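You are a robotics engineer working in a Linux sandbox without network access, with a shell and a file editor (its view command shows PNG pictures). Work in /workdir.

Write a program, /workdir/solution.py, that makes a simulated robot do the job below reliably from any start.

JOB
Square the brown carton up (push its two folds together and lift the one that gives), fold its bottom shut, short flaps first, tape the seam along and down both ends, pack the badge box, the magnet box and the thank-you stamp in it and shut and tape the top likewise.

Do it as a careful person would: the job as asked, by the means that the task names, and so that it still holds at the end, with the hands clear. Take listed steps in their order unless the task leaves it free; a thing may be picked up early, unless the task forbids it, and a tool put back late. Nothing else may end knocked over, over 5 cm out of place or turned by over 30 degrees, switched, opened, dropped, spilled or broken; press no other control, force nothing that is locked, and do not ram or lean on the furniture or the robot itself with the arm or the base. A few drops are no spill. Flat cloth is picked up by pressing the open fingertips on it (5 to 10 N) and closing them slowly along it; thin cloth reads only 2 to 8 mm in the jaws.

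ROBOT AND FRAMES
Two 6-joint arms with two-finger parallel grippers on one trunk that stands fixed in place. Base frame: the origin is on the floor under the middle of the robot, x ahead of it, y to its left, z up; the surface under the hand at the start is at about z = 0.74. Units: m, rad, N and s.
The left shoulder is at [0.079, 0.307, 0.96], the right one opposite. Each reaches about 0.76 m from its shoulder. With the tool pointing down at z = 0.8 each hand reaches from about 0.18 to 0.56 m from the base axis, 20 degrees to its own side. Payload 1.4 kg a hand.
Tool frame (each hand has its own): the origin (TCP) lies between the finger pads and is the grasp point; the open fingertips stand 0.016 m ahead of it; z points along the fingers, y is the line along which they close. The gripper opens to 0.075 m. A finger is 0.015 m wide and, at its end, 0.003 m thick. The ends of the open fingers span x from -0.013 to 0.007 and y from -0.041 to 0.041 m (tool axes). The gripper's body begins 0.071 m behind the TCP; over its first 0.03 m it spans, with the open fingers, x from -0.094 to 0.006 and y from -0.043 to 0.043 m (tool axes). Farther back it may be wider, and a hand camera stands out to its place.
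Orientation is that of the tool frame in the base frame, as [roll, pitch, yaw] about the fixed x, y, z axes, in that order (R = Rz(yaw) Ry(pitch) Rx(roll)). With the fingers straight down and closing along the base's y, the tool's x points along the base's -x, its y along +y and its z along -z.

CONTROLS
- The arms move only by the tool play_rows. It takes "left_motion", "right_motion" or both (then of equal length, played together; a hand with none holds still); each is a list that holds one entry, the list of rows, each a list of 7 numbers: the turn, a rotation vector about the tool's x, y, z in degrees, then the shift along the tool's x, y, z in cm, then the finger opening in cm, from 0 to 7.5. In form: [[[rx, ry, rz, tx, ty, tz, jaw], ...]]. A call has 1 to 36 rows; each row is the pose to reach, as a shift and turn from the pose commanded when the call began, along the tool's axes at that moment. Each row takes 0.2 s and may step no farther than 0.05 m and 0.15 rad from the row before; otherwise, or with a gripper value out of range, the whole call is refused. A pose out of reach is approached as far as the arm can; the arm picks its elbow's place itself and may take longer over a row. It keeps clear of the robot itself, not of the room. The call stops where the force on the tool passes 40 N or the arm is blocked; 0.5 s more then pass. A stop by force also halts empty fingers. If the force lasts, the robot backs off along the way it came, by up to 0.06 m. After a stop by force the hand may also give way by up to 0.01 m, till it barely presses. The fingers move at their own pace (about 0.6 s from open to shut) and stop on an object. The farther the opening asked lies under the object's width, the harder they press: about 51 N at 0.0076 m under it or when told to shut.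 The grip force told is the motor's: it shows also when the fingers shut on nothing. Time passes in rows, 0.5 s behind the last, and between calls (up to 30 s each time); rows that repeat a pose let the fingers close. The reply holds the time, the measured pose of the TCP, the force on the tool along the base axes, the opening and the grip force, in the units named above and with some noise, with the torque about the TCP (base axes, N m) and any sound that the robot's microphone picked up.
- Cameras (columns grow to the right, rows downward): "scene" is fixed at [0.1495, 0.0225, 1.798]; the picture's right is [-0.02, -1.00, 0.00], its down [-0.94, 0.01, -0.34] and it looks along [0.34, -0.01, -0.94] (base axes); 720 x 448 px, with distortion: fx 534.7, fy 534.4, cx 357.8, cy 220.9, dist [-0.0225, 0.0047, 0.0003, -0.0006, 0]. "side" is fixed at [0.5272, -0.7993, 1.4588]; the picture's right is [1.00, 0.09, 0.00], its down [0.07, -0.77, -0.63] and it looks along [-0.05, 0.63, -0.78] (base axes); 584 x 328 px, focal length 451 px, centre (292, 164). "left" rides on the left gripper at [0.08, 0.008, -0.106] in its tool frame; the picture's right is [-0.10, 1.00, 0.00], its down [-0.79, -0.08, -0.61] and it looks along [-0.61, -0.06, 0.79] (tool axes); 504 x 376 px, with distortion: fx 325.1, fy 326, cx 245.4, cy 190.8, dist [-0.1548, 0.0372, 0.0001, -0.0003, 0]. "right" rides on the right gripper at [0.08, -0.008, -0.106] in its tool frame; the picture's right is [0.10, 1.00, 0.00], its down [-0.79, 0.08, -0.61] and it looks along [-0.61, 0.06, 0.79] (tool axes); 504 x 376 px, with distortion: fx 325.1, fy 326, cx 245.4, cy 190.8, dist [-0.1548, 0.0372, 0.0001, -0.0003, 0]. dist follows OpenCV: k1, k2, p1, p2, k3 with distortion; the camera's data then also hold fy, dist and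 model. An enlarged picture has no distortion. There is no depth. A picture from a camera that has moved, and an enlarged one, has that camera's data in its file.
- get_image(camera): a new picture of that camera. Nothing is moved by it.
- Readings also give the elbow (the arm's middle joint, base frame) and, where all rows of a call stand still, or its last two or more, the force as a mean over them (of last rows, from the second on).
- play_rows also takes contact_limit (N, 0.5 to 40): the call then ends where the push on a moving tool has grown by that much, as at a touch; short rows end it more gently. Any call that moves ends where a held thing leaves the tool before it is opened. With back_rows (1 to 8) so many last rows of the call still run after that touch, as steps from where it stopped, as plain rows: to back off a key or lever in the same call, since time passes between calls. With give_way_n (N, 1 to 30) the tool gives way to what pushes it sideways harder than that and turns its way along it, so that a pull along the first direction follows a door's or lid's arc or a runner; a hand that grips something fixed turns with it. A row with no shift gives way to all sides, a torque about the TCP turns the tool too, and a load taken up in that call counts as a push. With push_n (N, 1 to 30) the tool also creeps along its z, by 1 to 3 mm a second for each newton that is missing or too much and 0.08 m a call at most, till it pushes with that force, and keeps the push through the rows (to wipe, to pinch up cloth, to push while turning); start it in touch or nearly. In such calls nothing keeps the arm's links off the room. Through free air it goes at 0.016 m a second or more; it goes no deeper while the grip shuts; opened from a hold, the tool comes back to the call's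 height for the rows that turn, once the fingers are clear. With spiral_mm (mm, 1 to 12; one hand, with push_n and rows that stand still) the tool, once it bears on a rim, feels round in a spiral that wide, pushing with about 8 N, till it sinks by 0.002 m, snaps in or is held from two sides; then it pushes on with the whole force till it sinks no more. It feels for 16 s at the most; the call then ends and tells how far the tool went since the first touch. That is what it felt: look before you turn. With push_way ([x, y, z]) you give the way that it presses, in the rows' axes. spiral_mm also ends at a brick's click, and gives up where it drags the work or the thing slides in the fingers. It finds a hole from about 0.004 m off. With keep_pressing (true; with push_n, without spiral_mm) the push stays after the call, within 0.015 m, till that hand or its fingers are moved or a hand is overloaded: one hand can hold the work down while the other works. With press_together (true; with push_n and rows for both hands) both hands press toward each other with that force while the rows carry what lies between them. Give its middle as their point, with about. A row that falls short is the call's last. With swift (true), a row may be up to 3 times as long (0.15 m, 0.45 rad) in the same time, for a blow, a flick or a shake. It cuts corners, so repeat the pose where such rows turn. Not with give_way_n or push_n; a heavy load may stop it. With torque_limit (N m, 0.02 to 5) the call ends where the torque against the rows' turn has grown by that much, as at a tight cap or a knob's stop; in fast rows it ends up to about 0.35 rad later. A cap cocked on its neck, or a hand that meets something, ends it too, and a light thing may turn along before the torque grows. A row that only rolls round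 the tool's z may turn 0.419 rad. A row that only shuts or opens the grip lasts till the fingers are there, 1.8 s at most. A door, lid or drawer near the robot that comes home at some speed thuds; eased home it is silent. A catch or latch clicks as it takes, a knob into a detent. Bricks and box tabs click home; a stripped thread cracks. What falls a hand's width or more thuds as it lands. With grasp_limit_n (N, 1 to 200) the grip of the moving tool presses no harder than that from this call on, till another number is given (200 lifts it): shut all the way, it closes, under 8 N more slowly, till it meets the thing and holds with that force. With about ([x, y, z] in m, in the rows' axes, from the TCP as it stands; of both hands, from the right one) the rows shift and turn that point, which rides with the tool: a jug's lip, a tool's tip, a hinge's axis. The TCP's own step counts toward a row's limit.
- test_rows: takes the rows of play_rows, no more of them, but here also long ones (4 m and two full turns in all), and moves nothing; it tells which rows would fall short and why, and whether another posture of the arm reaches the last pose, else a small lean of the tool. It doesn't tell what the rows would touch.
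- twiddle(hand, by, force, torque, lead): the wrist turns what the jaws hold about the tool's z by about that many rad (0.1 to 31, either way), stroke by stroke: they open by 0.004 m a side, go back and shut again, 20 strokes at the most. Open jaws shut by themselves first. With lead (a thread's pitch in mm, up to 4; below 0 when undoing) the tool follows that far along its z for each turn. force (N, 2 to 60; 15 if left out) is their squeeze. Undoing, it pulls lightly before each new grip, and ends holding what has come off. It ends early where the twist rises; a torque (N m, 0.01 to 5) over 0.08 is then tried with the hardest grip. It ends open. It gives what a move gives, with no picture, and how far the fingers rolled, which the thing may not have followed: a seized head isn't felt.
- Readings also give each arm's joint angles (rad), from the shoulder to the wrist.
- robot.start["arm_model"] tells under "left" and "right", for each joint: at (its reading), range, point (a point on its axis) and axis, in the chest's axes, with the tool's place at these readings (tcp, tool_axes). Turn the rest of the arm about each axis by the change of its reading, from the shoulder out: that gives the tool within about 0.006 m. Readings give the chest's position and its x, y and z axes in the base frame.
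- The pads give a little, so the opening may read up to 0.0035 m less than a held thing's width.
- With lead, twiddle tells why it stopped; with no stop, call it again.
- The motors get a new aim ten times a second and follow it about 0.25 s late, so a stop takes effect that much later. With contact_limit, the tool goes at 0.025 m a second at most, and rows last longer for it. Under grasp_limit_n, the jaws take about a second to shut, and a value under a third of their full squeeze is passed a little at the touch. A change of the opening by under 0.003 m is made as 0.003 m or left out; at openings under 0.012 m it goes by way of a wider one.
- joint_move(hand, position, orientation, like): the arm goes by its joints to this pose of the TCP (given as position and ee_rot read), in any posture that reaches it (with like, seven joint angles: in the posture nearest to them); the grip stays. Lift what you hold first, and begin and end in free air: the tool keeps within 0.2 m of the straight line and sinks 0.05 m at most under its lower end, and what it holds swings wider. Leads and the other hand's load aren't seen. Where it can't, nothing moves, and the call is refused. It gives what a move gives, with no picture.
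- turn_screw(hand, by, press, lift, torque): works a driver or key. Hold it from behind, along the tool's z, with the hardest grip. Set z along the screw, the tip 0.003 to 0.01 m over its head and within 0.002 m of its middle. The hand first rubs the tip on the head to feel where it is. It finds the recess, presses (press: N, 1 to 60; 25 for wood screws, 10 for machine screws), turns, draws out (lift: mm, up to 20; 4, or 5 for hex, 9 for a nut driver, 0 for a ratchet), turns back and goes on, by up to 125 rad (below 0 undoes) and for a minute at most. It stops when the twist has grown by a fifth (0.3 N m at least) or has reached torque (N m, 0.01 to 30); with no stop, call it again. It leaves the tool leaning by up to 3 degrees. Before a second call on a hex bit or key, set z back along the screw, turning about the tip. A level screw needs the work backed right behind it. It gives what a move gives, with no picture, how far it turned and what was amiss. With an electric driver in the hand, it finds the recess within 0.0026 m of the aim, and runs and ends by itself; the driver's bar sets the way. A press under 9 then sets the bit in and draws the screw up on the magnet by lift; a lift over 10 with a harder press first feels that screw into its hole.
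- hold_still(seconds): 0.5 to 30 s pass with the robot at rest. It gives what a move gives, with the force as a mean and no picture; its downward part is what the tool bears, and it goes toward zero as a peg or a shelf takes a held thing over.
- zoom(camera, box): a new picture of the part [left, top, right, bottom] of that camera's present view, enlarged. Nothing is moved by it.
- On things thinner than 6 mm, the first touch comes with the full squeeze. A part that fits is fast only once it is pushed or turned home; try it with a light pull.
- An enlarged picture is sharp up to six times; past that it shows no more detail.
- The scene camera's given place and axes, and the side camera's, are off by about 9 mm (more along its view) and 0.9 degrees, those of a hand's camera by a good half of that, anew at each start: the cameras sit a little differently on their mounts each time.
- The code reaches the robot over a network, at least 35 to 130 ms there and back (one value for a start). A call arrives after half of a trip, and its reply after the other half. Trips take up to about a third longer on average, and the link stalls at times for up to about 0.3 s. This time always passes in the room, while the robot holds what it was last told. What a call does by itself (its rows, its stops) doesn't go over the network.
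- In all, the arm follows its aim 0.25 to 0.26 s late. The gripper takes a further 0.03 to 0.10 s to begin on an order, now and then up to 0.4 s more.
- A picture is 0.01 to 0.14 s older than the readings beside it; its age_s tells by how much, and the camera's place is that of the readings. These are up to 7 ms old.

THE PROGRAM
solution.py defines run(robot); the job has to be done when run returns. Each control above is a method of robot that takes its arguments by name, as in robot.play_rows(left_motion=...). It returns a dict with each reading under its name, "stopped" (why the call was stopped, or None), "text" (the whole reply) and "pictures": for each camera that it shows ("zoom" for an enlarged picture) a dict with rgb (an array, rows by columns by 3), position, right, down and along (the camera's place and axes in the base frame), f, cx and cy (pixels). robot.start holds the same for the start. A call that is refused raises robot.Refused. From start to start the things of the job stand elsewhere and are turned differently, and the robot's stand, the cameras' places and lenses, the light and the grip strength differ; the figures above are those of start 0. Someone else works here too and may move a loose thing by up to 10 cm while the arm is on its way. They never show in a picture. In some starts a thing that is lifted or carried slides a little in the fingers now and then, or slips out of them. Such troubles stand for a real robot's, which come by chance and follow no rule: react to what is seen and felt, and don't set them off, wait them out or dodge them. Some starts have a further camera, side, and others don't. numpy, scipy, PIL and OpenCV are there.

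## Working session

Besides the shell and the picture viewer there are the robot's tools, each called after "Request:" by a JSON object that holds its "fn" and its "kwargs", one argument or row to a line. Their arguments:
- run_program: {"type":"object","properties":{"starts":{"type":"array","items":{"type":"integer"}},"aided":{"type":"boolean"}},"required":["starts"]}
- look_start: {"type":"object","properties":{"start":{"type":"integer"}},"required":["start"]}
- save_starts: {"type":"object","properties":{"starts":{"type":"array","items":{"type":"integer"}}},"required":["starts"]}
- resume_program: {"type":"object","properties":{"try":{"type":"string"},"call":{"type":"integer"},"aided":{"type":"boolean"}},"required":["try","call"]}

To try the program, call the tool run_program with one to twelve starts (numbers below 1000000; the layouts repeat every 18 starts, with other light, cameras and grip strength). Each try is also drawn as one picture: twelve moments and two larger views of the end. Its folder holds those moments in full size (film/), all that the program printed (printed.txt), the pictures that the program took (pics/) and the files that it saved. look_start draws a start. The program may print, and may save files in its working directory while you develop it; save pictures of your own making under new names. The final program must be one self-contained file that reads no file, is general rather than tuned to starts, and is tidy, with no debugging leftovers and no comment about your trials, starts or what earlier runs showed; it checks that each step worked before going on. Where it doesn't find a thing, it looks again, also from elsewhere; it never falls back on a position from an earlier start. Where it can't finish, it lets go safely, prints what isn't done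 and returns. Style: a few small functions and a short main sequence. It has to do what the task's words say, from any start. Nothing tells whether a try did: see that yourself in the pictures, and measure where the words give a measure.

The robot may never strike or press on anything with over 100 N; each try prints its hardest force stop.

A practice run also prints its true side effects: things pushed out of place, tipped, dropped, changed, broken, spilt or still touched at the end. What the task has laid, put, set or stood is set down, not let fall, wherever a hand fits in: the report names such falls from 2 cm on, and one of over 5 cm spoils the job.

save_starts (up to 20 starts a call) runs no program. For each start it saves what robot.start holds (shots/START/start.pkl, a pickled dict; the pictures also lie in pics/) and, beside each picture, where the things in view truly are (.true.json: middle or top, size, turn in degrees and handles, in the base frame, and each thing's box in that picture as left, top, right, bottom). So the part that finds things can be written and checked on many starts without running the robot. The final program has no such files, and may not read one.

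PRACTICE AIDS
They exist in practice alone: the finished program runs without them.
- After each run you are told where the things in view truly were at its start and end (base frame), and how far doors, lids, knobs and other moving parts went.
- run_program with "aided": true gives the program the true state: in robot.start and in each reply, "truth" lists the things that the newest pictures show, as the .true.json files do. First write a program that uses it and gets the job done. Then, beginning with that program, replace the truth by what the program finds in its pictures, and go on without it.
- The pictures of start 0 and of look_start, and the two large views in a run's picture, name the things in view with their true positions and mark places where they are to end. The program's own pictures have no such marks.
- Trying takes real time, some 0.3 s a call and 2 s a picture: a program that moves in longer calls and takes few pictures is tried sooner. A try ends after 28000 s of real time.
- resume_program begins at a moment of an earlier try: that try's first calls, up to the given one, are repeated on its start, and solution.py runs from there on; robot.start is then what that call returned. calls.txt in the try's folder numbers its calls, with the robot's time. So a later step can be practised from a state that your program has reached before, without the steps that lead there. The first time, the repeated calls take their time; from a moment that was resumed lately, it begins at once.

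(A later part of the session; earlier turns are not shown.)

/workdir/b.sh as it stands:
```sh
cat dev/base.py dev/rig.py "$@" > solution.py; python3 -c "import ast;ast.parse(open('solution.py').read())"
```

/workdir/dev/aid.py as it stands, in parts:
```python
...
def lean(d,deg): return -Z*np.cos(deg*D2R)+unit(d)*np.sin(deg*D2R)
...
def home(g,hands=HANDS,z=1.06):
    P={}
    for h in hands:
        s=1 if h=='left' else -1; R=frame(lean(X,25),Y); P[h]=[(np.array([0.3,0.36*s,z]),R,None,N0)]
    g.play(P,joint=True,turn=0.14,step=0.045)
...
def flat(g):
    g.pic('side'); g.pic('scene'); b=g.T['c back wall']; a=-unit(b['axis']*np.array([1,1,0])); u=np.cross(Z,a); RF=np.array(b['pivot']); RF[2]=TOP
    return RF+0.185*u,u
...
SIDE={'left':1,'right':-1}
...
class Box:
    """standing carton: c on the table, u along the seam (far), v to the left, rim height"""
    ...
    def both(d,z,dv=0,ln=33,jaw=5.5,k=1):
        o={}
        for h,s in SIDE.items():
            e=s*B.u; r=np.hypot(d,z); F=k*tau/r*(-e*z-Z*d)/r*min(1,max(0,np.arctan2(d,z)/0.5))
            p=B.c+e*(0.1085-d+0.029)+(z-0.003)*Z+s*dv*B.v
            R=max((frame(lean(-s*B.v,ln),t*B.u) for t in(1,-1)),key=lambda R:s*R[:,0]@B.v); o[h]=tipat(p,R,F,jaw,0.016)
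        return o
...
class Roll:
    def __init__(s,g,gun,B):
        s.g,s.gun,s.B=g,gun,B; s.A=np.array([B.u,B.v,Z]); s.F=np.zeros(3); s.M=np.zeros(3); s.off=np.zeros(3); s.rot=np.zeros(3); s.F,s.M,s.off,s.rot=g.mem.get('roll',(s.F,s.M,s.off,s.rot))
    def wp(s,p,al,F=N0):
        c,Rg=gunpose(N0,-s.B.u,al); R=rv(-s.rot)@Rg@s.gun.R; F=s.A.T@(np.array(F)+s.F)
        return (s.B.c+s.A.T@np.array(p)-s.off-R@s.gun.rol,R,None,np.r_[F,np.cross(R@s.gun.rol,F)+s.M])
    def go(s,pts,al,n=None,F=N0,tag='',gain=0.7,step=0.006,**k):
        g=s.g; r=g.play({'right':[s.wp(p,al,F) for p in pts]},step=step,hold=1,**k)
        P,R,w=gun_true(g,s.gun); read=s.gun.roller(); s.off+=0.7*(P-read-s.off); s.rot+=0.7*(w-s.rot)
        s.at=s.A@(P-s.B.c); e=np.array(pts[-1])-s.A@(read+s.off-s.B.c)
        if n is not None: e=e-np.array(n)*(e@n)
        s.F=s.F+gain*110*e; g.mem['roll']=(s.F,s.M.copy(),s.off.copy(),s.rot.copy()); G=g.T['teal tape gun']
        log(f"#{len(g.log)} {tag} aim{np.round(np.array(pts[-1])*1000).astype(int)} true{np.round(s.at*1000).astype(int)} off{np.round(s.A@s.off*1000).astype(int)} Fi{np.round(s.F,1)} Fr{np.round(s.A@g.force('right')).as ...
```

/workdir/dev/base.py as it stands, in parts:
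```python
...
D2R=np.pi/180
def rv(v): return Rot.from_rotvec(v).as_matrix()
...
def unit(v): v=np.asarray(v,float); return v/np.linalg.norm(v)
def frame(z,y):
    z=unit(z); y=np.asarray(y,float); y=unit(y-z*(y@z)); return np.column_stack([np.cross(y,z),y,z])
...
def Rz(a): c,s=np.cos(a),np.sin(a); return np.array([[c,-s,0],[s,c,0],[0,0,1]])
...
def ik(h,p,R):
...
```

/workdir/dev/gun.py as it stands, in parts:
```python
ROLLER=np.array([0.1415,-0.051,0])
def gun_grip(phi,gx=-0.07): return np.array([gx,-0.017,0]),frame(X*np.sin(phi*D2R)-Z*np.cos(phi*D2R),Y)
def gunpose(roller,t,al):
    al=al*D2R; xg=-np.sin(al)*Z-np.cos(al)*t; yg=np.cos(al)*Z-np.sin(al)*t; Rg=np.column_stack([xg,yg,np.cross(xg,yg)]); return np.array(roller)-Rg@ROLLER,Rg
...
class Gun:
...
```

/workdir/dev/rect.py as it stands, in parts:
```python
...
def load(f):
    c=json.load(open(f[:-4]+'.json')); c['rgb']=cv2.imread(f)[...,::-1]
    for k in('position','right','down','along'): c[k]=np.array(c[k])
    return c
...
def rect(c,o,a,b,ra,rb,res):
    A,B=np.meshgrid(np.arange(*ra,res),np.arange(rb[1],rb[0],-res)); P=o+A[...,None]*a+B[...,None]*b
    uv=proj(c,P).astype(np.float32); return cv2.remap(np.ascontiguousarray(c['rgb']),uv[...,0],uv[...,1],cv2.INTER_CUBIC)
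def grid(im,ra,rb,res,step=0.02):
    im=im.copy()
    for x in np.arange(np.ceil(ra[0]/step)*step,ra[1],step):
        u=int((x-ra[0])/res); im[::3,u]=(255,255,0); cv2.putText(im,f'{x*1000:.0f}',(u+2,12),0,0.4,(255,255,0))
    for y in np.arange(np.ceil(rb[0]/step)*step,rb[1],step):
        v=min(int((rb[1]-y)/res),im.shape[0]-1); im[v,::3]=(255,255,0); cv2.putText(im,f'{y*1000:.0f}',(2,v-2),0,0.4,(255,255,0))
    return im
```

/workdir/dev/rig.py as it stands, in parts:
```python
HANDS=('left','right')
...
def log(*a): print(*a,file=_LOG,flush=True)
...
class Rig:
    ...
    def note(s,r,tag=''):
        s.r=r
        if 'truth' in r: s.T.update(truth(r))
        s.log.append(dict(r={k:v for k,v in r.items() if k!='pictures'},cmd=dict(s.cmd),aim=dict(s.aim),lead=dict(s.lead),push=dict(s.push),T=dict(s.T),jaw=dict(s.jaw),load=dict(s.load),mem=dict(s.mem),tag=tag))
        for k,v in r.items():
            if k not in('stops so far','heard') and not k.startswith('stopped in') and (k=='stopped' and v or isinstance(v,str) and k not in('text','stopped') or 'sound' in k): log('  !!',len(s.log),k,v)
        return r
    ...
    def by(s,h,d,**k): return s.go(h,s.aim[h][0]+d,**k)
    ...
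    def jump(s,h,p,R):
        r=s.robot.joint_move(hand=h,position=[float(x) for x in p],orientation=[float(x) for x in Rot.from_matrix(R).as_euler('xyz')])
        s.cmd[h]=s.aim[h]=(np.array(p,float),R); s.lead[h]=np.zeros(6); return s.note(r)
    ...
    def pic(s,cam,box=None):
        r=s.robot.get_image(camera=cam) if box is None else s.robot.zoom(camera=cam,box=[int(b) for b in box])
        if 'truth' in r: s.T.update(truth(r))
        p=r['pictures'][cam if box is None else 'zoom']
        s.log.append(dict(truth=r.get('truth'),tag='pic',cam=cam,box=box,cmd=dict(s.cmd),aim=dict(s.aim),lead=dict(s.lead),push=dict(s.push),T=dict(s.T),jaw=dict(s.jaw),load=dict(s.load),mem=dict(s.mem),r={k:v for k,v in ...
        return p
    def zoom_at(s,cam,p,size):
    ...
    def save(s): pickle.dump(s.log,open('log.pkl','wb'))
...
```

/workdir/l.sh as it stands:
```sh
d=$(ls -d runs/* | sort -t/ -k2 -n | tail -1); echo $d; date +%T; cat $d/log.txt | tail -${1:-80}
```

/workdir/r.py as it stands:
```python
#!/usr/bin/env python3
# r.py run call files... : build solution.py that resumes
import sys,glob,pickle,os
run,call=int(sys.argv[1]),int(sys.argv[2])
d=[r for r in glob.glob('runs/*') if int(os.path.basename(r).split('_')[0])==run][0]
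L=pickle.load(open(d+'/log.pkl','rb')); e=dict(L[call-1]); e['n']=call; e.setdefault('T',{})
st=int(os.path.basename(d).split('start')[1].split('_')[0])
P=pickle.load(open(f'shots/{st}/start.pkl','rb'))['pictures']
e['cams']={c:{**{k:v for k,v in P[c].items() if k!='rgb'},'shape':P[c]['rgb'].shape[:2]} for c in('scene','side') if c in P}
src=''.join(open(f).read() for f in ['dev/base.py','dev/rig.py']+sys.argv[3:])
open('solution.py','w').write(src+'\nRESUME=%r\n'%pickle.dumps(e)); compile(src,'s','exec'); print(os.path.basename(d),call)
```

```bash
cd /workdir; ./l.sh | cut -c1-230; ./m.py -k zoom -s -7 -c 3 -w 500
```

```text
runs/050_start1
01:19:44
   carton  [367. -54. 864.] a [-0.    0.02 -1.  ] u [0.98 0.22 0.  ] bB=90 fB=90 lB=90 rB=90 bT=18 fT=-4 lT=1 rT=0 bW=92 lW=88 rW=88
#236 4 aim[-122    0  -20] true[-126    1  -22] off[-7  8  3] Fi[ 0.6 -0.1 -1.2] Fr[-4  1 -2] yaw0 tilt90 al43 box[ 4 -2] rip
#237 5 aim[-122    0  -20] true[-127    0  -22] off[-9  8  2] Fi[ 0.6 -0.1 -1.1] Fr[-5 -2 -2] yaw0 tilt90 al43 box[ 4 -2] 
#238 6 aim[-122    0  -20] true[-79 -19  12] off[-7  7  1] Fi[ 0.6  1.3 -3.6] Fr[ 1 -1 -3] yaw-6 tilt89 al34 box[ 39 -11] 
#239 7 aim[-122    0  -20] true[-77 -20  15] off[-6  7  2] Fi[ 0.6  2.9 -6.2] Fr[ 0  0 -3] yaw-6 tilt89 al33 box[ 39 -11] 
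#240  aim[-122    0  -35] true[-100  -18  -33] off[-5  6  2] Fi[ 0.6  4.2 -6.4] Fr[ 2 -2 -3] yaw-6 tilt88 al39 box[ 47 -10] rip
#241  aim[-122    0  -50] true[-113   -6  -52] off[-5  5  2] Fi[ 0.6  4.7 -6.3] Fr[ 3  0 -3] yaw-3 tilt89 al41 box[ 47 -10] 
#243  aim[-122    0  -50] true[-121    0  -60] off[-6  6  2] Fi[ 0.6  4.7 -5.5] Fr[-2  2 -5] yaw-1 tilt89 al50 box[ 47 -10] 
#244  aim[-122    0  -50] true[-109    2  -51] off[-6  6  0] Fi[ 0.6  4.6 -5.5] Fr[-1  1 -6] yaw-1 tilt90 al53 box[ 47 -10] 
#245  aim[-122    0  -50] true[-92   1 -43] off[-6  5  0] Fi[ 0.6  4.4 -6. ] Fr[-2  2 -6] yaw-1 tilt89 al56 box[ 47 -10] 
#246  aim[-122    0  -50] true[-88   1 -45] off[-6  6  0] Fi[ 0.6  4.3 -6.4] Fr[-2  1 -6] yaw-1 tilt90 al61 box[ 47 -10] snap
#248  aim[-135    0  -50] true[-119    4  -32] off[-6  5  0] Fi[ 0.  0. -0.] Fr[ 2 -2 -3] yaw2 tilt90 al50 box[ 48 -10] 
#250  aim[-150    0  -40] true[-149    4  -33] off[-5  4  0] Fi[ 0.  0. -0.] Fr[ 1 -1 -5] yaw1 tilt91 al54 box[ 48 -10] 
#252  aim[-150    0    0] true[-150    3    1] off[-5  5  2] Fi[ 0.  0. -0.] Fr[ 0  2 -6] yaw1 tilt91 al55 box[ 48 -10] 
#254  aim[-150    0   40] true[-151    3   39] off[-5  5  2] Fi[0. 0. 0.] Fr[-1  2 -6] yaw1 tilt90 al55 box[ 48 -10] 
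#256  aim[-100    0   60] true[-102    2   54] off[-6  5  0] Fi[0. 0. 0.] Fr[-2  1 -6] yaw0 tilt90 al56 box[ 48 -10] 
   carton  [413. -54. 866.] a [-0. -0. -1.] u [0.96 0.28 0.  ] bB=90 fB=90 lB=90 rB=90 bT=8 fT=-1 lT=1 rT=0 bW=92 lW=88 rW=88
runs/050_start1 7 (1500, 990)
```

View /workdir/v/m.png

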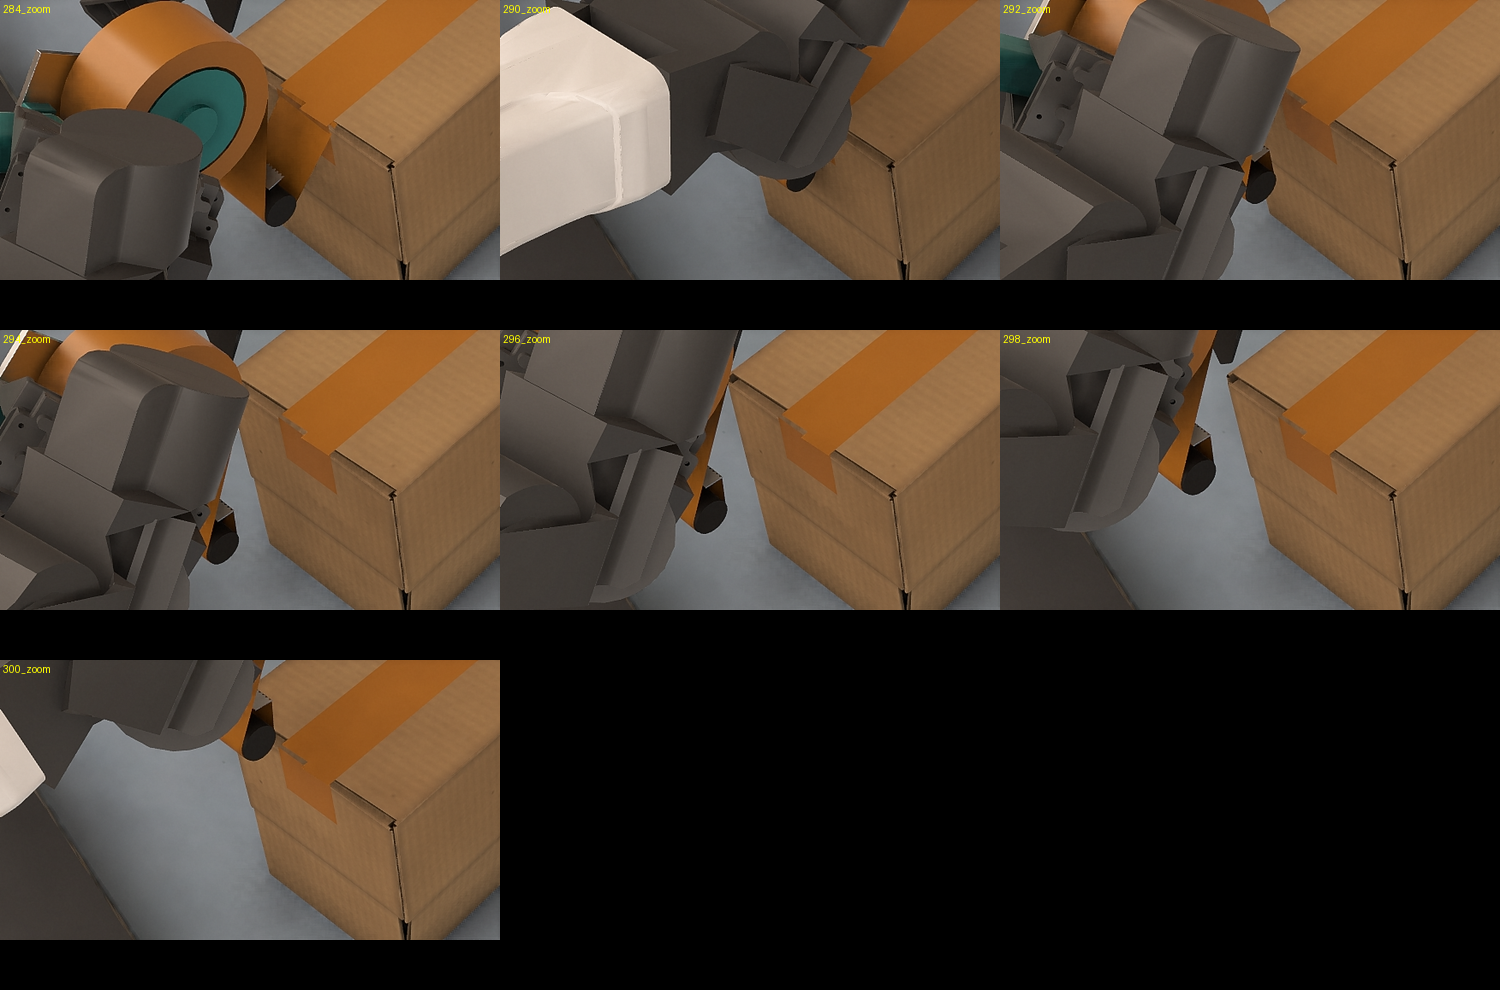

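```bash
cd /workdir; cat dev/rect.py; ls runs/050_start1/pics | tail -8; cat runs/050_start1/pics/298_zoom.json | head -c 700; ls runs/047_start1/pics | grep left
```

```text
import numpy as np, json, cv2, sys
def load(f):
    c=json.load(open(f[:-4]+'.json')); c['rgb']=cv2.imread(f)[...,::-1]
    for k in('position','right','down','along'): c[k]=np.array(c[k])
    return c
def proj(c,P):
    d=P-c['position']; z=d@c['along']; x=(d@c['right'])/z; y=(d@c['down'])/z
    if c.get('dist') is not None:
        k1,k2,p1,p2,k3=c['dist']; r=x*x+y*y; s=1+k1*r+k2*r*r+k3*r**3
        x,y=x*s+2*p1*x*y+p2*(r+2*x*x),y*s+p1*(r+2*y*y)+2*p2*x*y
    return np.stack([c['cx']+c['f']*x,c['cy']+c.get('fy',c['f'])*y],-1)
def rect(c,o,a,b,ra,rb,res):
    A,B=np.meshgrid(np.arange(*ra,res),np.arange(rb[1],rb[0],-res)); P=o+A[...,None]*a+B[...,None]*b
    uv=proj(c,P).astype(np.float32); return cv2.remap(np.ascontiguousarray(c['rgb']),uv[...,0],uv[...,1],cv2.INTER_CUBIC)
def grid(im,ra,rb,res,step=0.02):
    im=im.copy()
    for x in np.arange(np.ceil(ra[0]/step)*step,ra[1],step):
        u=int((x-ra[0])/res); im[::3,u]=(255,255,0); cv2.putText(im,f'{x*1000:.0f}',(u+2,12),0,0.4,(255,255,0))
    for y in np.arange(np.ceil(rb[0]/step)*step,rb[1],step):
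        v=min(int((rb[1]-y)/res),im.shape[0]-1); im[v,::3]=(255,255,0); cv2.putText(im,f'{y*1000:.0f}',(2,v-2),0,0.4,(255,255,0))
    return im
298_zoom.json
298_zoom.png
300_zoom.json
300_zoom.png
301_side.json
301_side.png
302_scene.json
302_scene.png
{"position": [0.0771, -0.6566, 1.5743], "right": [0.8168, -0.5769, 0.0], "down": [-0.4575, -0.6477, -0.6092], "along": [0.3515, 0.4976, -0.793], "f": 1642.1, "cx": 620.0, "cy": 247.8, "age_s": 0.079}225_left.json
225_left.png
```

```bash
cd /workdir; cat > /tmp/t.py <<'E'
exec(open('dev/base.py').read()); exec(open('dev/rect.py').read())
def wall(f,c,az,s):
    C=load(f); u=Rz(az*D2R)@X; v=np.cross(Z,u); o=np.array([c[0],c[1],0.917])+s*0.1105*u
    return grid(rect(C,o,s*v,Z,(-0.1,0.1),(-0.13,0.04),0.0004),(-0.1,0.1),(-0.13,0.04),0.0004)
a=wall('runs/047_start1/pics/225_left.png',(0.366,-0.045),12.7,1); b=wall('runs/050_start1/pics/298_zoom.png',(0.413,-0.054),15.5,-1)
cv2.imwrite('v/m.png',np.hstack([a,b])[...,::-1])
E
python3 /tmp/t.py
```

```text
(no output)
```

View /workdir/v/m.png

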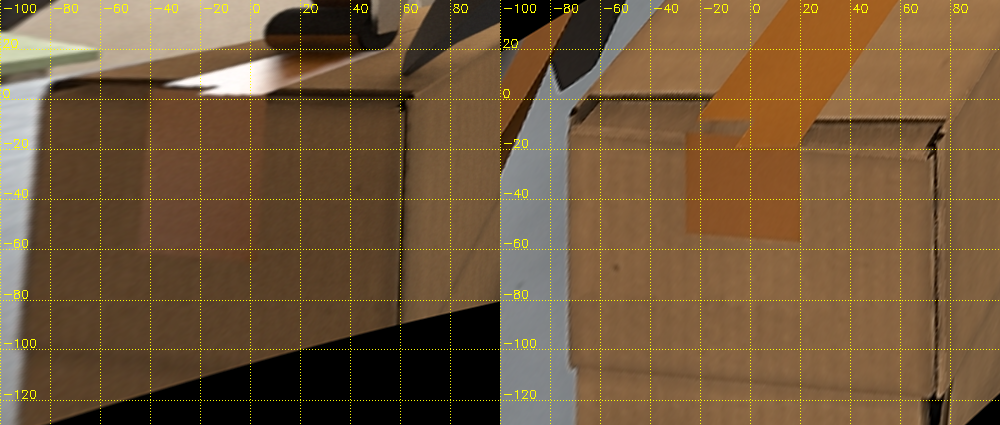

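```bash
cd /workdir; cat > /tmp/t.py <<'E'
exec(open('dev/base.py').read()); exec(open('dev/gun.py').read())
import itertools
def marg(c,az,phi,gx,rim,uu,z,al,yaws=(0,)):
    u=Rz(az*D2R)@X; p,R=gun_grip(phi,gx); best=-9
    for dy in yaws:
        C,Rg=gunpose(np.array([c[0],c[1],rim+z])+uu*u,-Rz(dy*D2R)@u,al); q,m=ik('right',C+Rg@p,Rg@R); best=max(best,min(m,(q[2]-0.24)*0.3))
    return best
for rim in(0.917,0.845):
  for phi,gx in((20,-0.05),(35,-0.05),(50,-0.05),(35,-0.09)):
    for az in(0,15,30,45):
      far=[];both=[]
      for cy in np.arange(-0.2,0.11,0.05):
        xs=np.arange(0.28,0.52,0.01)
        f=[x for x in xs if min(marg((x,cy),az,phi,gx,rim,*p) for p in((0.14,-0.055,80),(0.14,0.02,60),(0.122,-0.055,80)))>0.08]
        n=[x for x in xs if min(marg((x,cy),az,phi,gx,rim,*p) for p in((-0.13,-0.06,45),(-0.122,0.012,45),(0,0.012,45)))>0.08]
        both.append(f"{cy:.2f}:[{min(n,default=9)*100:.0f},{max(f,default=0)*100:.0f}]")
      print(rim,phi,gx,az,*both)
E
python3 /tmp/t.py
```

```text
0.917 20 -0.05 0 -0.20:[51,0] -0.15:[39,41] -0.10:[43,44] -0.05:[900,45] -0.00:[900,0] 0.05:[900,0] 0.10:[900,0]
0.917 20 -0.05 15 -0.20:[900,0] -0.15:[900,0] -0.10:[900,33] -0.05:[32,37] -0.00:[37,37] 0.05:[44,0] 0.10:[51,0]
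0.917 20 -0.05 30 -0.20:[900,0] -0.15:[900,0] -0.10:[900,0] -0.05:[900,0] -0.00:[28,29] 0.05:[28,29] 0.10:[31,28]
0.917 20 -0.05 45 -0.20:[900,0] -0.15:[900,0] -0.10:[900,0] -0.05:[900,0] -0.00:[900,0] 0.05:[900,0] 0.10:[28,0]
0.917 35 -0.05 0 -0.20:[46,36] -0.15:[38,41] -0.10:[42,42] -0.05:[51,43] -0.00:[900,0] 0.05:[900,0] 0.10:[900,0]
0.917 35 -0.05 15 -0.20:[900,0] -0.15:[900,29] -0.10:[41,34] -0.05:[34,36] -0.00:[37,36] 0.05:[42,35] 0.10:[48,0]
0.917 35 -0.05 30 -0.20:[900,0] -0.15:[900,0] -0.10:[900,0] -0.05:[900,0] -0.00:[28,28] 0.05:[28,28] 0.10:[30,0]
0.917 35 -0.05 45 -0.20:[900,0] -0.15:[900,0] -0.10:[900,0] -0.05:[900,0] -0.00:[900,0] 0.05:[28,0] 0.10:[28,0]
0.917 50 -0.05 0 -0.20:[44,36] -0.15:[40,39] -0.10:[47,40] -0.05:[900,40] -0.00:[900,0] 0.05:[900,0] 0.10:[900,0]
0.917 50 -0.05 15 -0.20:[900,0] -0.15:[46,31] -0.10:[38,33] -0.05:[36,34] -0.00:[40,34] 0.05:[45,32] 0.10:[49,0]
0.917 50 -0.05 30 -0.20:[900,0] -0.15:[900,0] -0.10:[900,0] -0.05:[40,0] -0.00:[28,0] 0.05:[30,0] 0.10:[33,0]
0.917 50 -0.05 45 -0.20:[900,0] -0.15:[900,0] -0.10:[900,0] -0.05:[900,0] -0.00:[900,0] 0.05:[28,0] 0.10:[28,0]
0.917 35 -0.09 0 -0.20:[50,0] -0.15:[41,38] -0.10:[45,41] -0.05:[900,41] -0.00:[900,0] 0.05:[900,0] 0.10:[900,0]
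0.917 35 -0.09 15 -0.20:[900,0] -0.15:[900,0] -0.10:[48,30] -0.05:[35,34] -0.00:[39,34] 0.05:[44,33] 0.10:[50,0]
0.917 35 -0.09 30 -0.20:[900,0] -0.15:[900,0] -0.10:[900,0] -0.05:[900,0] -0.00:[44,0] 0.05:[29,0] 0.10:[32,0]
0.917 35 -0.09 45 -0.20:[900,0] -0.15:[900,0] -0.10:[900,0] -0.05:[900,0] -0.00:[900,0] 0.05:[900,0] 0.10:[28,0]
0.845 20 -0.05 0 -0.20:[45,39] -0.15:[44,44] -0.10:[50,46] -0.05:[900,47] -0.00:[900,0] 0.05:[900,0] 0.10:[900,0]
0.845 20 -0.05 15 -0.20:[900,0] -0.15:[900,31] -0.10:[40,37] -0.05:[40,39] -0.00:[43,39] 0.05:[44,39] 0.10:[51,0]
0.845 20 -0.05 30 -0.20:[900,0] -0.15:[900,0] -0.10:[900,0] -0.05:[900,29] -0.00:[29,31] 0.05:[34,31] 0.10:[33,30]
0.845 20 -0.05 45 -0.20:[900,0] -0.15:[900,0] -0.10:[900,0] -0.05:[900,0] -0.00:[900,0] 0.05:[28,0] 0.10:[28,0]
0.845 35 -0.05 0 -0.20:[42,42] -0.15:[48,44] -0.10:[50,45] -0.05:[51,45] -0.00:[900,0] 0.05:[900,0] 0.10:[900,0]
0.845 35 -0.05 15 -0.20:[900,32] -0.15:[45,36] -0.10:[37,39] -0.05:[42,39] -0.00:[44,39] 0.05:[42,38] 0.10:[48,0]
0.845 35 -0.05 30 -0.20:[900,0] -0.15:[900,0] -0.10:[900,30] -0.05:[37,32] -0.00:[31,32] 0.05:[35,31] 0.10:[34,29]
0.845 35 -0.05 45 -0.20:[900,0] -0.15:[900,0] -0.10:[900,0] -0.05:[900,0] -0.00:[900,0] 0.05:[28,0] 0.10:[28,0]
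0.845 50 -0.05 0 -0.20:[42,43] -0.15:[47,44] -0.10:[48,44] -0.05:[900,44] -0.00:[900,43] 0.05:[900,0] 0.10:[900,0]
0.845 50 -0.05 15 -0.20:[46,36] -0.15:[42,38] -0.10:[36,39] -0.05:[42,39] -0.00:[42,37] 0.05:[45,36] 0.10:[49,0]
0.845 50 -0.05 30 -0.20:[900,29] -0.15:[900,32] -0.10:[42,33] -0.05:[35,33] -0.00:[31,32] 0.05:[34,30] 0.10:[33,0]
0.845 50 -0.05 45 -0.20:[900,0] -0.15:[900,0] -0.10:[900,0] -0.05:[900,0] -0.00:[31,0] 0.05:[28,0] 0.10:[28,0]
0.845 35 -0.09 0 -0.20:[47,40] -0.15:[40,44] -0.10:[50,44] -0.05:[900,45] -0.00:[900,0] 0.05:[900,0] 0.10:[900,0]
0.845 35 -0.09 15 -0.20:[900,0] -0.15:[900,34] -0.10:[43,37] -0.05:[37,38] -0.00:[43,38] 0.05:[44,37] 0.10:[50,0]
0.845 35 -0.09 30 -0.20:[900,0] -0.15:[900,0] -0.10:[900,28] -0.05:[900,30] -0.00:[28,31] 0.05:[33,30] 0.10:[34,28]
0.845 35 -0.09 45 -0.20:[900,0] -0.15:[900,0] -0.10:[900,0] -0.05:[900,0] -0.00:[900,0] 0.05:[900,0] 0.10:[28,0]
```

```bash
cd /workdir; python3 - <<'E'
s=open('dev/aid.py').read()
s=s.replace("R=rv(-s.rot)@Rg@s.gun.R;","R=rv(-s.rot)@rv(s.A.T@np.radians(s.ex))@Rg@s.gun.R;").replace("s.g,s.gun,s.B=g,gun,B;","s.g,s.gun,s.B=g,gun,B; s.ex=np.zeros(3);")
open('dev/aid.py','w').write(s)
E
cat > dev/e26.py <<'E'
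def run(robot):
    g=Rig(robot); B=Box(g,0.917); h='right'; gun=Gun(g,35,-0.05); K=Roll(g,gun,B); U=np.array([1.,0,0]); g.strict=False
    def test(tag,ex,v=0,F=7,u0=0.03):
        K.ex=np.array(ex,float); z=0.0115+0.025*abs(np.sin(ex[0]*D2R))
        K.go([(u0,v,z+0.002)],47,Z,-1*Z,step=0.02,gain=0.3,tag='.'); K.go([(u0,v,z)],47,Z,-F*Z,tag=tag); K.go([(u0-0.04,v,z)],47,Z,-F*Z,tag=tag)
    test('base',(0,0,0)); K.go([(0.03,0,0.0115)],47,Z,-7*Z,tag='back')
    for y in(12,20,30,-12,-20): test(f'yaw{y}',(0,0,y))
    for t in(8,15,25,-8,-15,-25): test(f'tilt{t}',(t,0,0))
    for v in(-0.012,-0.018,-0.024,0.015,0.021): test(f'v{v}',(0,0,0),v)
    g.save()
E
./r.py 49 227 dev/gun.py dev/aid.py dev/e26.py
```

```text
049_start1 227
```

Request:
{"fn": "resume_program", "kwargs": {
  "try": "049_start1",
  "call": 227,
  "aided": true
}}

```text
start 1: the program ran to its end; ended at 318 s after 28 calls; force stops 0; side effects: order carton is still touched; order carton front bottom is still touched; order tape gun is still touched; picture: runs/051_start1/film.png
truly, at the start (base frame, m): brown carton middle [0.357, -0.127, 0.742], turned -89.0 degrees; badge box middle [0.262, 0.081, 0.755], turned 151.0 degrees; brown carton inside top [0.312, -0.127, 0.818], turned -89.0 degrees; magnet box middle [0.373, 0.115, 0.757], turned -135.0 degrees; thank-you stamp middle [0.578, -0.041, 0.752], turned -154.0 degrees; brown carton back wall middle [0.358, -0.277, 0.751], turned to 178.0 degrees (shut 90.0, open 0.0); brown carton back bottom flap middle [0.269, -0.277, 0.751], turned to 0.0 degrees (shut 90.0, open 0.0); brown carton front bottom flap middle [0.268, -0.128, 0.742], turned to 0.0 degrees (shut 90.0, open 0.0); brown carton left wall middle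 [0.356, -0.092, 0.748], turned to 2.0 degrees (shut 90.0, open 0.0); brown carton back top flap middle [0.447, -0.276, 0.751], turned to 0.0 degrees (shut 90.0, open 0.0); brown carton left bottom flap middle [0.271, -0.092, 0.748], turned to 0.0 degrees (shut 90.0, open 0.0); brown carton front top flap middle [0.445, -0.126, 0.742], turned to 0.0 degrees (shut 90.0, open 0.0); brown carton left top flap middle [0.441, -0.091, 0.748], turned to 0.0 degrees (shut 90.0, open 0.0); teal tape gun middle [0.479, -0.595, 0.769], turned 20.0 degrees
truly, at the end (base frame, m): brown carton middle [0.355, 0.022, 0.866], turned -168.0 degrees; badge box middle [0.294, 0.38, 0.755], turned 180.0 degrees; brown carton inside top [0.371, -0.055, 0.909], turned -168.0 degrees; magnet box middle [0.38, 0.38, 0.757], turned -179.0 degrees; thank-you stamp middle [0.46, 0.373, 0.752], turned 176.0 degrees; brown carton front bottom flap middle [0.363, -0.017, 0.916], turned to 90.3 degrees (shut 90.0, open 0.0); teal tape gun middle [0.345, -0.115, 1.06], turned 33.0 degrees; brown carton right bottom flap middle [0.296, -0.072, 0.911], turned to 90.0 degrees (shut 90.0, open 0.0); brown carton left bottom flap middle [0.439, -0.039, 0.911], turned to 90.0 degrees (shut 90.0, open 0.0); brown carton back bottom flap middle [0.372, -0.094, 0.914], turned to 90.2 degrees (shut 90.0, open 0.0); brown carton right wall middle [0.258, -0.077, 0.864], turned to 87.5 degrees (shut 90.0, open 0.0); brown carton left wall middle [0.477, -0.032, 0.864], turned to 87.5 degrees (shut 90.0, open 0.0); brown carton back wall middle [0.38, -0.13, 0.862], turned to 92.5 degrees (shut 90.0, open 0.0); brown carton right top flap middle [0.257, -0.075, 0.779], turned to 0.1 degrees (shut 90.0, open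 0.0); brown carton left top flap middle [0.476, -0.03, 0.779], turned to 0.6 degrees (shut 90.0, open 0.0); brown carton back top flap middle [0.377, -0.116, 0.776], turned to 18.7 degrees (shut 90.0, open 0.0)
truly, parts that move: brown carton back wall turns from 90 (shut) to 0 (open) degrees: 178 at the start, 92.5 to 178 on the way, 92.5 at the end; brown carton back bottom flap turns from 90 (shut) to 0 (open) degrees: 0 at the start, 0 to 90.3 on the way, 90.2 at the end; brown carton front bottom flap turns from 90 (shut) to 0 (open) degrees: 0 at the start, 0 to 90.3 on the way, 90.3 at the end; brown carton left wall turns from 90 (shut) to 0 (open) degrees: 2 at the start, 2 to 87.5 on the way, 87.5 at the end; brown carton back top flap turns from 90 (shut) to 0 (open) degrees: 0 at the start, 0 to 18.7 on the way, 18.7 at the end; brown carton left bottom flap turns from 90 (shut) to 0 (open) degrees: 0 at the start, 0 to 90 on the way, 90 at the end; brown carton front top flap turns from 90 (shut) to 0 (open) degrees: 0 at the start, -4.5 to 0 on the way, -4.5 at the end; brown carton left top flap turns from 90 (shut) to 0 (open) degrees: 0 at the start, 0 to 0.6 on the way, 0.6 at the end
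```

```bash
cd /workdir; ./l.sh 200 | grep -v ' \. aim' | sed 's/off\[.*Fr/Fr/; s/aim\[[^]]*\]//' | cut -c1-150
```

```text
runs/051_start1
01:24:54
   carton  [367. -54. 864.] a [-0.    0.02 -1.  ] u [0.97 0.23 0.  ] bB=90 fB=90 lB=90 rB=90 bT=18 fT=-4 lT=1 rT=0 bW=92 lW=88 rW=88
#231 base  true[25  6 11] Fr[ 3 -1  1] yaw2 tilt91 al48 box[ 3 -1] rip
#232 base  true[-5 -7 11] Fr[2 1 1] yaw-2 tilt89 al47 box[ 3 -1] rip
#233 back  true[28  5 11] Fr[-2  0  2] yaw1 tilt91 al47 box[ 3 -1] rip
#235 yaw12  true[35 -2 11] Fr[ 2 -1  3] yaw11 tilt90 al46 box[ 3 -1] 
#236 yaw12  true[-9 -1 11] Fr[2 1 2] yaw12 tilt89 al47 box[ 3 -1] rip
#238 yaw20  true[23  3 10] Fr[-2  1  1] yaw21 tilt91 al49 box[ 3 -1] rip
#239 yaw20  true[-8  2 11] Fr[2 0 3] yaw20 tilt91 al46 box[ 3 -1] rip
  ?? unreachable right [ 0.3196 -0.1192  1.0937] [0.1082 0.3849 1.4052 1.7427 0.5004 0.2773]
  ?? unreachable right [ 0.3188 -0.1197  1.0925] [0.1044 0.3786 1.4259 1.7317 0.4871 0.266 ]
#241 yaw30  true[90 -8 13] Fr[ 3 -1  4] yaw23 tilt83 al37 box[ 4 -1] 
  ?? unreachable right [ 0.2794 -0.1281  1.0919] [0.0924 0.2298 1.6222 1.7078 0.5009 0.2414]
#242 yaw30  true[44 -3 12] Fr[3 0 4] yaw24 tilt83 al38 box[ 4 -1] 
#244 yaw-12  true[-37  48  14] Fr[-6 -3 13] yaw4 tilt96 al55 box[4 3] 
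#245 yaw-12  true[-12 -13  11] Fr[1 0 6] yaw-15 tilt90 al48 box[ 4 -1] rip
  ?? unreachable right [ 0.2948 -0.0324  1.0863] [ 0.5555 -0.4924  2.4019  0.1571  1.1484  2.0634]
#247 yaw-20  true[ 37 -21  11] Fr[-2  1  5] yaw-25 tilt88 al46 box[ 4 -1] 
  ?? unreachable right [ 0.256  -0.0407  1.0855] [ 0.6245 -0.6643  2.4863  0.2267  1.2009  2.0898]
#248 yaw-20  true[ -7 -12  12] Fr[2 0 5] yaw-22 tilt88 al44 box[ 4 -1] rip
#250 tilt8  true[15 12 14] Fr[2 0 4] yaw13 tilt100 al48 box[ 4 -1] rip
#251 tilt8  true[-18   1  13] Fr[2 0 3] yaw9 tilt98 al48 box[ 4 -1] rip
#253 tilt15  true[33 -2 15] Fr[-1 -1  5] yaw15 tilt105 al45 box[ 4 -2] rip
#254 tilt15  true[-5 -9 14] Fr[2 0 3] yaw12 tilt103 al45 box[ 4 -2] rip
  ?? unreachable right [ 0.3137 -0.1354  1.0851] [-0.0181 -0.1393  2.6093 -0.7286  0.1345  2.302 ]
  ?? unreachable right [ 0.3141 -0.1355  1.0838] [-0.0185 -0.1276  2.6184 -0.7802  0.1383  2.3168]
```

```bash
cd /workdir; cat > /tmp/t.py <<'E'
exec(open('dev/base.py').read()); exec(open('dev/gun.py').read())
import itertools
def marg(c,az,phi,gx,rim,pts,yaws=(-6,0,6),tilts=(-12,-6,0,6,12)):
    u=Rz(az*D2R)@X; p,R=gun_grip(phi,gx); best=-9
    for dy in sorted(yaws,key=abs):
      for tl in sorted(tilts,key=abs):
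        m=9
        for uu,z,al in pts:
          _,Rg=gunpose(np.zeros(3),-u,al); Rg=Rz(dy*D2R)@rv(u*tl*D2R)@Rg; C=np.array([c[0],c[1],rim+z])+uu*u-Rg@ROLLER
          q,mm=ik('right',C+Rg@p,Rg@R); m=min(m,mm,(q[2]-0.24)*0.3)
          if m<0.12: break
        if m>0.12: return True
    return False
for rim in(0.917,0.845):
  for phi,gx in((25,-0.05),(40,-0.05)):
    for az in(-10,0,10,20,30):
      both=[]
      for cy in np.arange(-0.2,0.06,0.05):
        xs=np.arange(0.28,0.52,0.02)
        f=[x for x in xs if marg((x,cy),az,phi,gx,rim,((0.14,-0.055,80),(0.14,0.02,60),(0.122,-0.055,80)))]
        n=[x for x in xs if marg((x,cy),az,phi,gx,rim,((-0.13,-0.06,45),(-0.122,0.012,45)))]
        both.append(f"{cy:.2f}:[{min(n,default=9)*100:.0f},{max(f,default=0)*100:.0f}]")
      print(rim,phi,gx,az,*both)
E
python3 /tmp/t.py
```

```text
0.917 25 -0.05 -10 -0.20:[38,48] -0.15:[40,46] -0.10:[50,44] -0.05:[900,0] -0.00:[900,0] 0.05:[900,0]
0.917 25 -0.05 0 -0.20:[38,42] -0.15:[34,44] -0.10:[36,46] -0.05:[44,44] -0.00:[48,40] 0.05:[900,0]
0.917 25 -0.05 10 -0.20:[50,36] -0.15:[38,38] -0.10:[32,42] -0.05:[34,42] -0.00:[38,40] 0.05:[42,36]
0.917 25 -0.05 20 -0.20:[900,28] -0.15:[900,34] -0.10:[36,36] -0.05:[28,36] -0.00:[28,38] 0.05:[32,34]
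0.917 25 -0.05 30 -0.20:[900,0] -0.15:[900,28] -0.10:[900,30] -0.05:[28,32] -0.00:[28,32] 0.05:[28,32]
0.917 40 -0.05 -10 -0.20:[40,48] -0.15:[42,46] -0.10:[900,46] -0.05:[900,44] -0.00:[900,0] 0.05:[900,0]
0.917 40 -0.05 0 -0.20:[40,40] -0.15:[36,44] -0.10:[38,44] -0.05:[46,44] -0.00:[900,40] 0.05:[900,0]
0.917 40 -0.05 10 -0.20:[44,34] -0.15:[38,38] -0.10:[34,40] -0.05:[34,42] -0.00:[40,38] 0.05:[44,34]
0.917 40 -0.05 20 -0.20:[900,30] -0.15:[46,32] -0.10:[34,34] -0.05:[30,36] -0.00:[30,36] 0.05:[34,32]
0.917 40 -0.05 30 -0.20:[900,0] -0.15:[900,28] -0.10:[46,30] -0.05:[28,30] -0.00:[28,32] 0.05:[28,30]
0.845 25 -0.05 -10 -0.20:[44,50] -0.15:[48,48] -0.10:[50,46] -0.05:[900,0] -0.00:[900,0] 0.05:[900,0]
0.845 25 -0.05 0 -0.20:[40,44] -0.15:[40,48] -0.10:[46,48] -0.05:[44,46] -0.00:[48,42] 0.05:[900,0]
0.845 25 -0.05 10 -0.20:[42,42] -0.15:[38,42] -0.10:[38,44] -0.05:[42,44] -0.00:[40,42] 0.05:[42,38]
0.845 25 -0.05 20 -0.20:[900,36] -0.15:[42,38] -0.10:[36,38] -0.05:[34,38] -0.00:[36,40] 0.05:[34,36]
0.845 25 -0.05 30 -0.20:[900,30] -0.15:[900,34] -0.10:[42,36] -0.05:[28,36] -0.00:[28,34] 0.05:[32,34]
0.845 40 -0.05 -10 -0.20:[44,50] -0.15:[46,50] -0.10:[28,50] -0.05:[900,46] -0.00:[900,0] 0.05:[900,0]
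0.845 40 -0.05 0 -0.20:[38,44] -0.15:[40,46] -0.10:[44,48] -0.05:[46,46] -0.00:[900,42] 0.05:[900,0]
0.845 40 -0.05 10 -0.20:[42,42] -0.15:[36,42] -0.10:[36,44] -0.05:[40,44] -0.00:[40,40] 0.05:[44,38]
0.845 40 -0.05 20 -0.20:[46,38] -0.15:[40,40] -0.10:[34,38] -0.05:[32,38] -0.00:[36,40] 0.05:[34,38]
0.845 40 -0.05 30 -0.20:[900,34] -0.15:[46,36] -0.10:[38,36] -0.05:[30,34] -0.00:[28,34] 0.05:[28,34]
```

```bash
cd /workdir; python3 - <<'E'
import json,pickle
t=json.load(open('shots/1/pics/000_right.true.json')); print({k:v for k,v in t.items() if k!='things'})
for x in t['things'][:4]: print(x)
L=pickle.load(open('runs/047_start1/log.pkl','rb'))
for e in L:
    if e and e.get('cam')=='left': print(e['truth'][:2])
print(json.load(open('shots/1/pics/000_right.json')))
import numpy as np
for s in range(18):
    p=pickle.load(open(f'shots/{s}/start.pkl','rb')); c=p['pictures']; print(s,{k:(np.round(v['position'],2).tolist(),round(v['f']),v['rgb'].shape[1::-1]) for k,v in c.items() if k in('scene','side')},round(c['left']['f']),c['left']['rgb'].shape[:2],np.round(p['chest position'],3))
E
```

```text
{'time_s': 0.0}
{'name': 'brown carton', 'centre': [0.357, -0.127, 0.742], 'size': [0.22, 0.101, 0.004], 'yaw': -89.0, 'tilt': 0, 'foot_top_z': [0.74, 0.743]}
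{'name': 'badge box', 'centre': [0.262, 0.081, 0.755], 'size': [0.075, 0.05, 0.03], 'yaw': 151.0, 'tilt': 0, 'foot_top_z': [0.74, 0.77]}
{'name': 'brown carton inside', 'top': [0.312, -0.127, 0.818], 'size': [0.208, 0.138], 'yaw': -89.0}
{'name': 'magnet box', 'centre': [0.373, 0.115, 0.757], 'size': [0.085, 0.045, 0.035], 'yaw': -135.0, 'tilt': 0, 'foot_top_z': [0.74, 0.775], 'box': [492, 80, 514, 146]}
[{'name': 'brown carton', 'centre': [0.353, 0.031, 0.866], 'size': [0.22, 0.101, 0.004], 'yaw': -168.0, 'tilt': 91, 'foot_top_z': [0.816, 0.917]}, {'name': 'badge box', 'centre': [0.294, 0.38, 0.755], 'size': [0.075, 0.05, 0.03], 'yaw': 180.0, 'tilt': 0, 'foot_top_z': [0.74, 0.77]}]
{'position': [0.2505, -0.2268, 1.0565], 'right': [-0.1095, 0.9939, 0.0129], 'down': [0.7813, 0.078, 0.6193], 'along': [0.6145, 0.0779, -0.7851], 'f': 325.1, 'cx': 245.4, 'cy': 190.8, 'fy': 326.0, 'dist': [-0.1548, 0.0372, 0.0001, -0.0003, 0], 'model': 'radial', 'age_s': 0.039}
0 {'scene': ([0.15, 0.02, 1.8], 535, (720, 448)), 'side': ([0.53, -0.8, 1.46], 451, (584, 328))} 325 (376, 504) [-0.   -0.    0.96]
1 {'scene': ([0.22, -0.08, 1.79], 433, (720, 448)), 'side': ([0.08, -0.66, 1.57], 451, (584, 328))} 325 (376, 504) [0.   0.   0.96]
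2 {'scene': ([0.07, 0.01, 1.73], 527, (720, 448)), 'side': ([0.24, -0.97, 1.65], 451, (584, 328))} 325 (376, 504) [0.   0.   0.96]
3 {'scene': ([0.05, -0.07, 1.83], 552, (720, 448)), 'side': ([0.08, -0.82, 1.46], 451, (584, 328))} 325 (376, 504) [ 0.   -0.    0.96]
4 {'scene': ([0.49, 0.06, 1.73], 543, (720, 448)), 'side': ([-0.11, -0.89, 1.55], 451, (584, 328))} 325 (376, 504) [-0.    0.    0.96]
5 {'scene': ([0.2, 0.08, 1.81], 524, (720, 448)), 'side': ([0.35, -1.17, 1.54], 451, (584, 328))} 325 (376, 504) [ 0.   -0.    0.96]
6 {'scene': ([0.04, 0.3, 2.1], 591, (720, 448)), 'side': ([-0.14, -0.85, 1.76], 451, (584, 328))} 325 (376, 504) [-0.    0.    0.96]
7 {'scene': ([0.23, 0.15, 1.8], 591, (720, 448)), 'side': ([0.16, -0.49, 1.6], 451, (584, 328))} 325 (376, 504) [-0.   -0.    0.96]
8 {'scene': ([0.28, 0.15, 1.7], 499, (720, 448)), 'side': ([0.17, -0.78, 1.75], 451, (584, 328))} 325 (376, 504) [0.   0.   0.96]
9 {'scene': ([0.21, 0.08, 1.79], 442, (720, 448)), 'side': ([0.03, -0.96, 1.61], 451, (584, 328))} 325 (376, 504) [ 0.   -0.    0.96]
10 {'scene': ([0.12, 0.17, 1.75], 486, (720, 448)), 'side': ([0.64, 0.71, 1.36], 451, (584, 328))} 325 (376, 504) [ 0.   -0.    0.96]
11 {'scene': ([0.25, -0.11, 1.77], 375, (720, 448)), 'side': ([0.22, 0.94, 1.52], 451, (584, 328))} 325 (376, 504) [-0.    0.    0.96]
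12 {'scene': ([0.51, 0.12, 1.83], 591, (720, 448)), 'side': ([0.14, -0.68, 1.42], 407, (584, 328))} 325 (376, 504) [-0.    0.    0.96]
13 {'scene': ([0.65, -0.06, 2.05], 591, (720, 448)), 'side': ([0.3, -0.71, 1.39], 446, (584, 328))} 325 (376, 504) [-0.   -0.    0.96]
14 {'scene': ([0.17, 0.31, 2.12], 591, (720, 448)), 'side': ([0.17, 0.56, 1.57], 327, (584, 328))} 325 (376, 504) [ 0.   -0.    0.96]
15 {'scene': ([0.04, -0.24, 2.07], 591, (720, 448)), 'side': ([0.32, -0.74, 1.43], 451, (584, 328))} 325 (376, 504) [ 0.   -0.    0.96]
16 {'scene': ([0.14, -0.04, 1.81], 591, (720, 448)), 'side': ([-0.02, -0.78, 1.37], 451, (584, 328))} 325 (376, 504) [0.   0.   0.96]
17 {'scene': ([0.09, -0.08, 1.7], 512, (720, 448)), 'side': ([0.02, -0.76, 1.33], 451, (584, 328))} 325 (376, 504) [0.   0.   0.96]
```

```bash
cd /workdir; cat > dev/e27.py <<'E'
def run(robot):
    g=Rig(robot); g.strict=False; rng=np.random.default_rng(0)
    for h in HANDS: g.by(h,0.05*Z)
    home(g); g.pic('scene'); c,u=flat(g); g.zoom_at('scene',c,0.4)
    for h in HANDS:
        s=SIDE[h]; n=0; sh=np.array([0.06,0.3*s,0.96])
        while n<20:
            p=np.array([rng.uniform(0.22,0.5),c[1]+rng.uniform(-0.05,0.3)*s,rng.uniform(0.88,1.1)]); z=unit(c+rng.normal(0,0.06,3)*[1,1,0]-p+rng.normal(0,0.05,3))
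            R=frame(z,rng.normal(0,1,3)); q,m=ik(h,p,R); cam=p+R@[0.08,0,-0.106]; al=R@[-0.61,0,0.79]; d=c-cam
            if m<0.1 or unit(d)@unit(al+0.3*R@[0.79,0,0.61])<0.93 or cam[2]<0.93 or np.linalg.norm(d)<0.27 or np.hypot(*(p-sh)[:2])<0.2: continue
            try: g.jump(h,p,R)
            except robot.Refused: continue
            n+=1; g.note(robot.hold_still(seconds=0.5)); g.pic(h)
        g.jump(h,np.array([0.3,0.36*s,1.06]),frame(lean(X,25),Y))
    g.save()
E
./b.sh dev/gun.py dev/aid.py dev/e27.py
```

```text
(no output)
```

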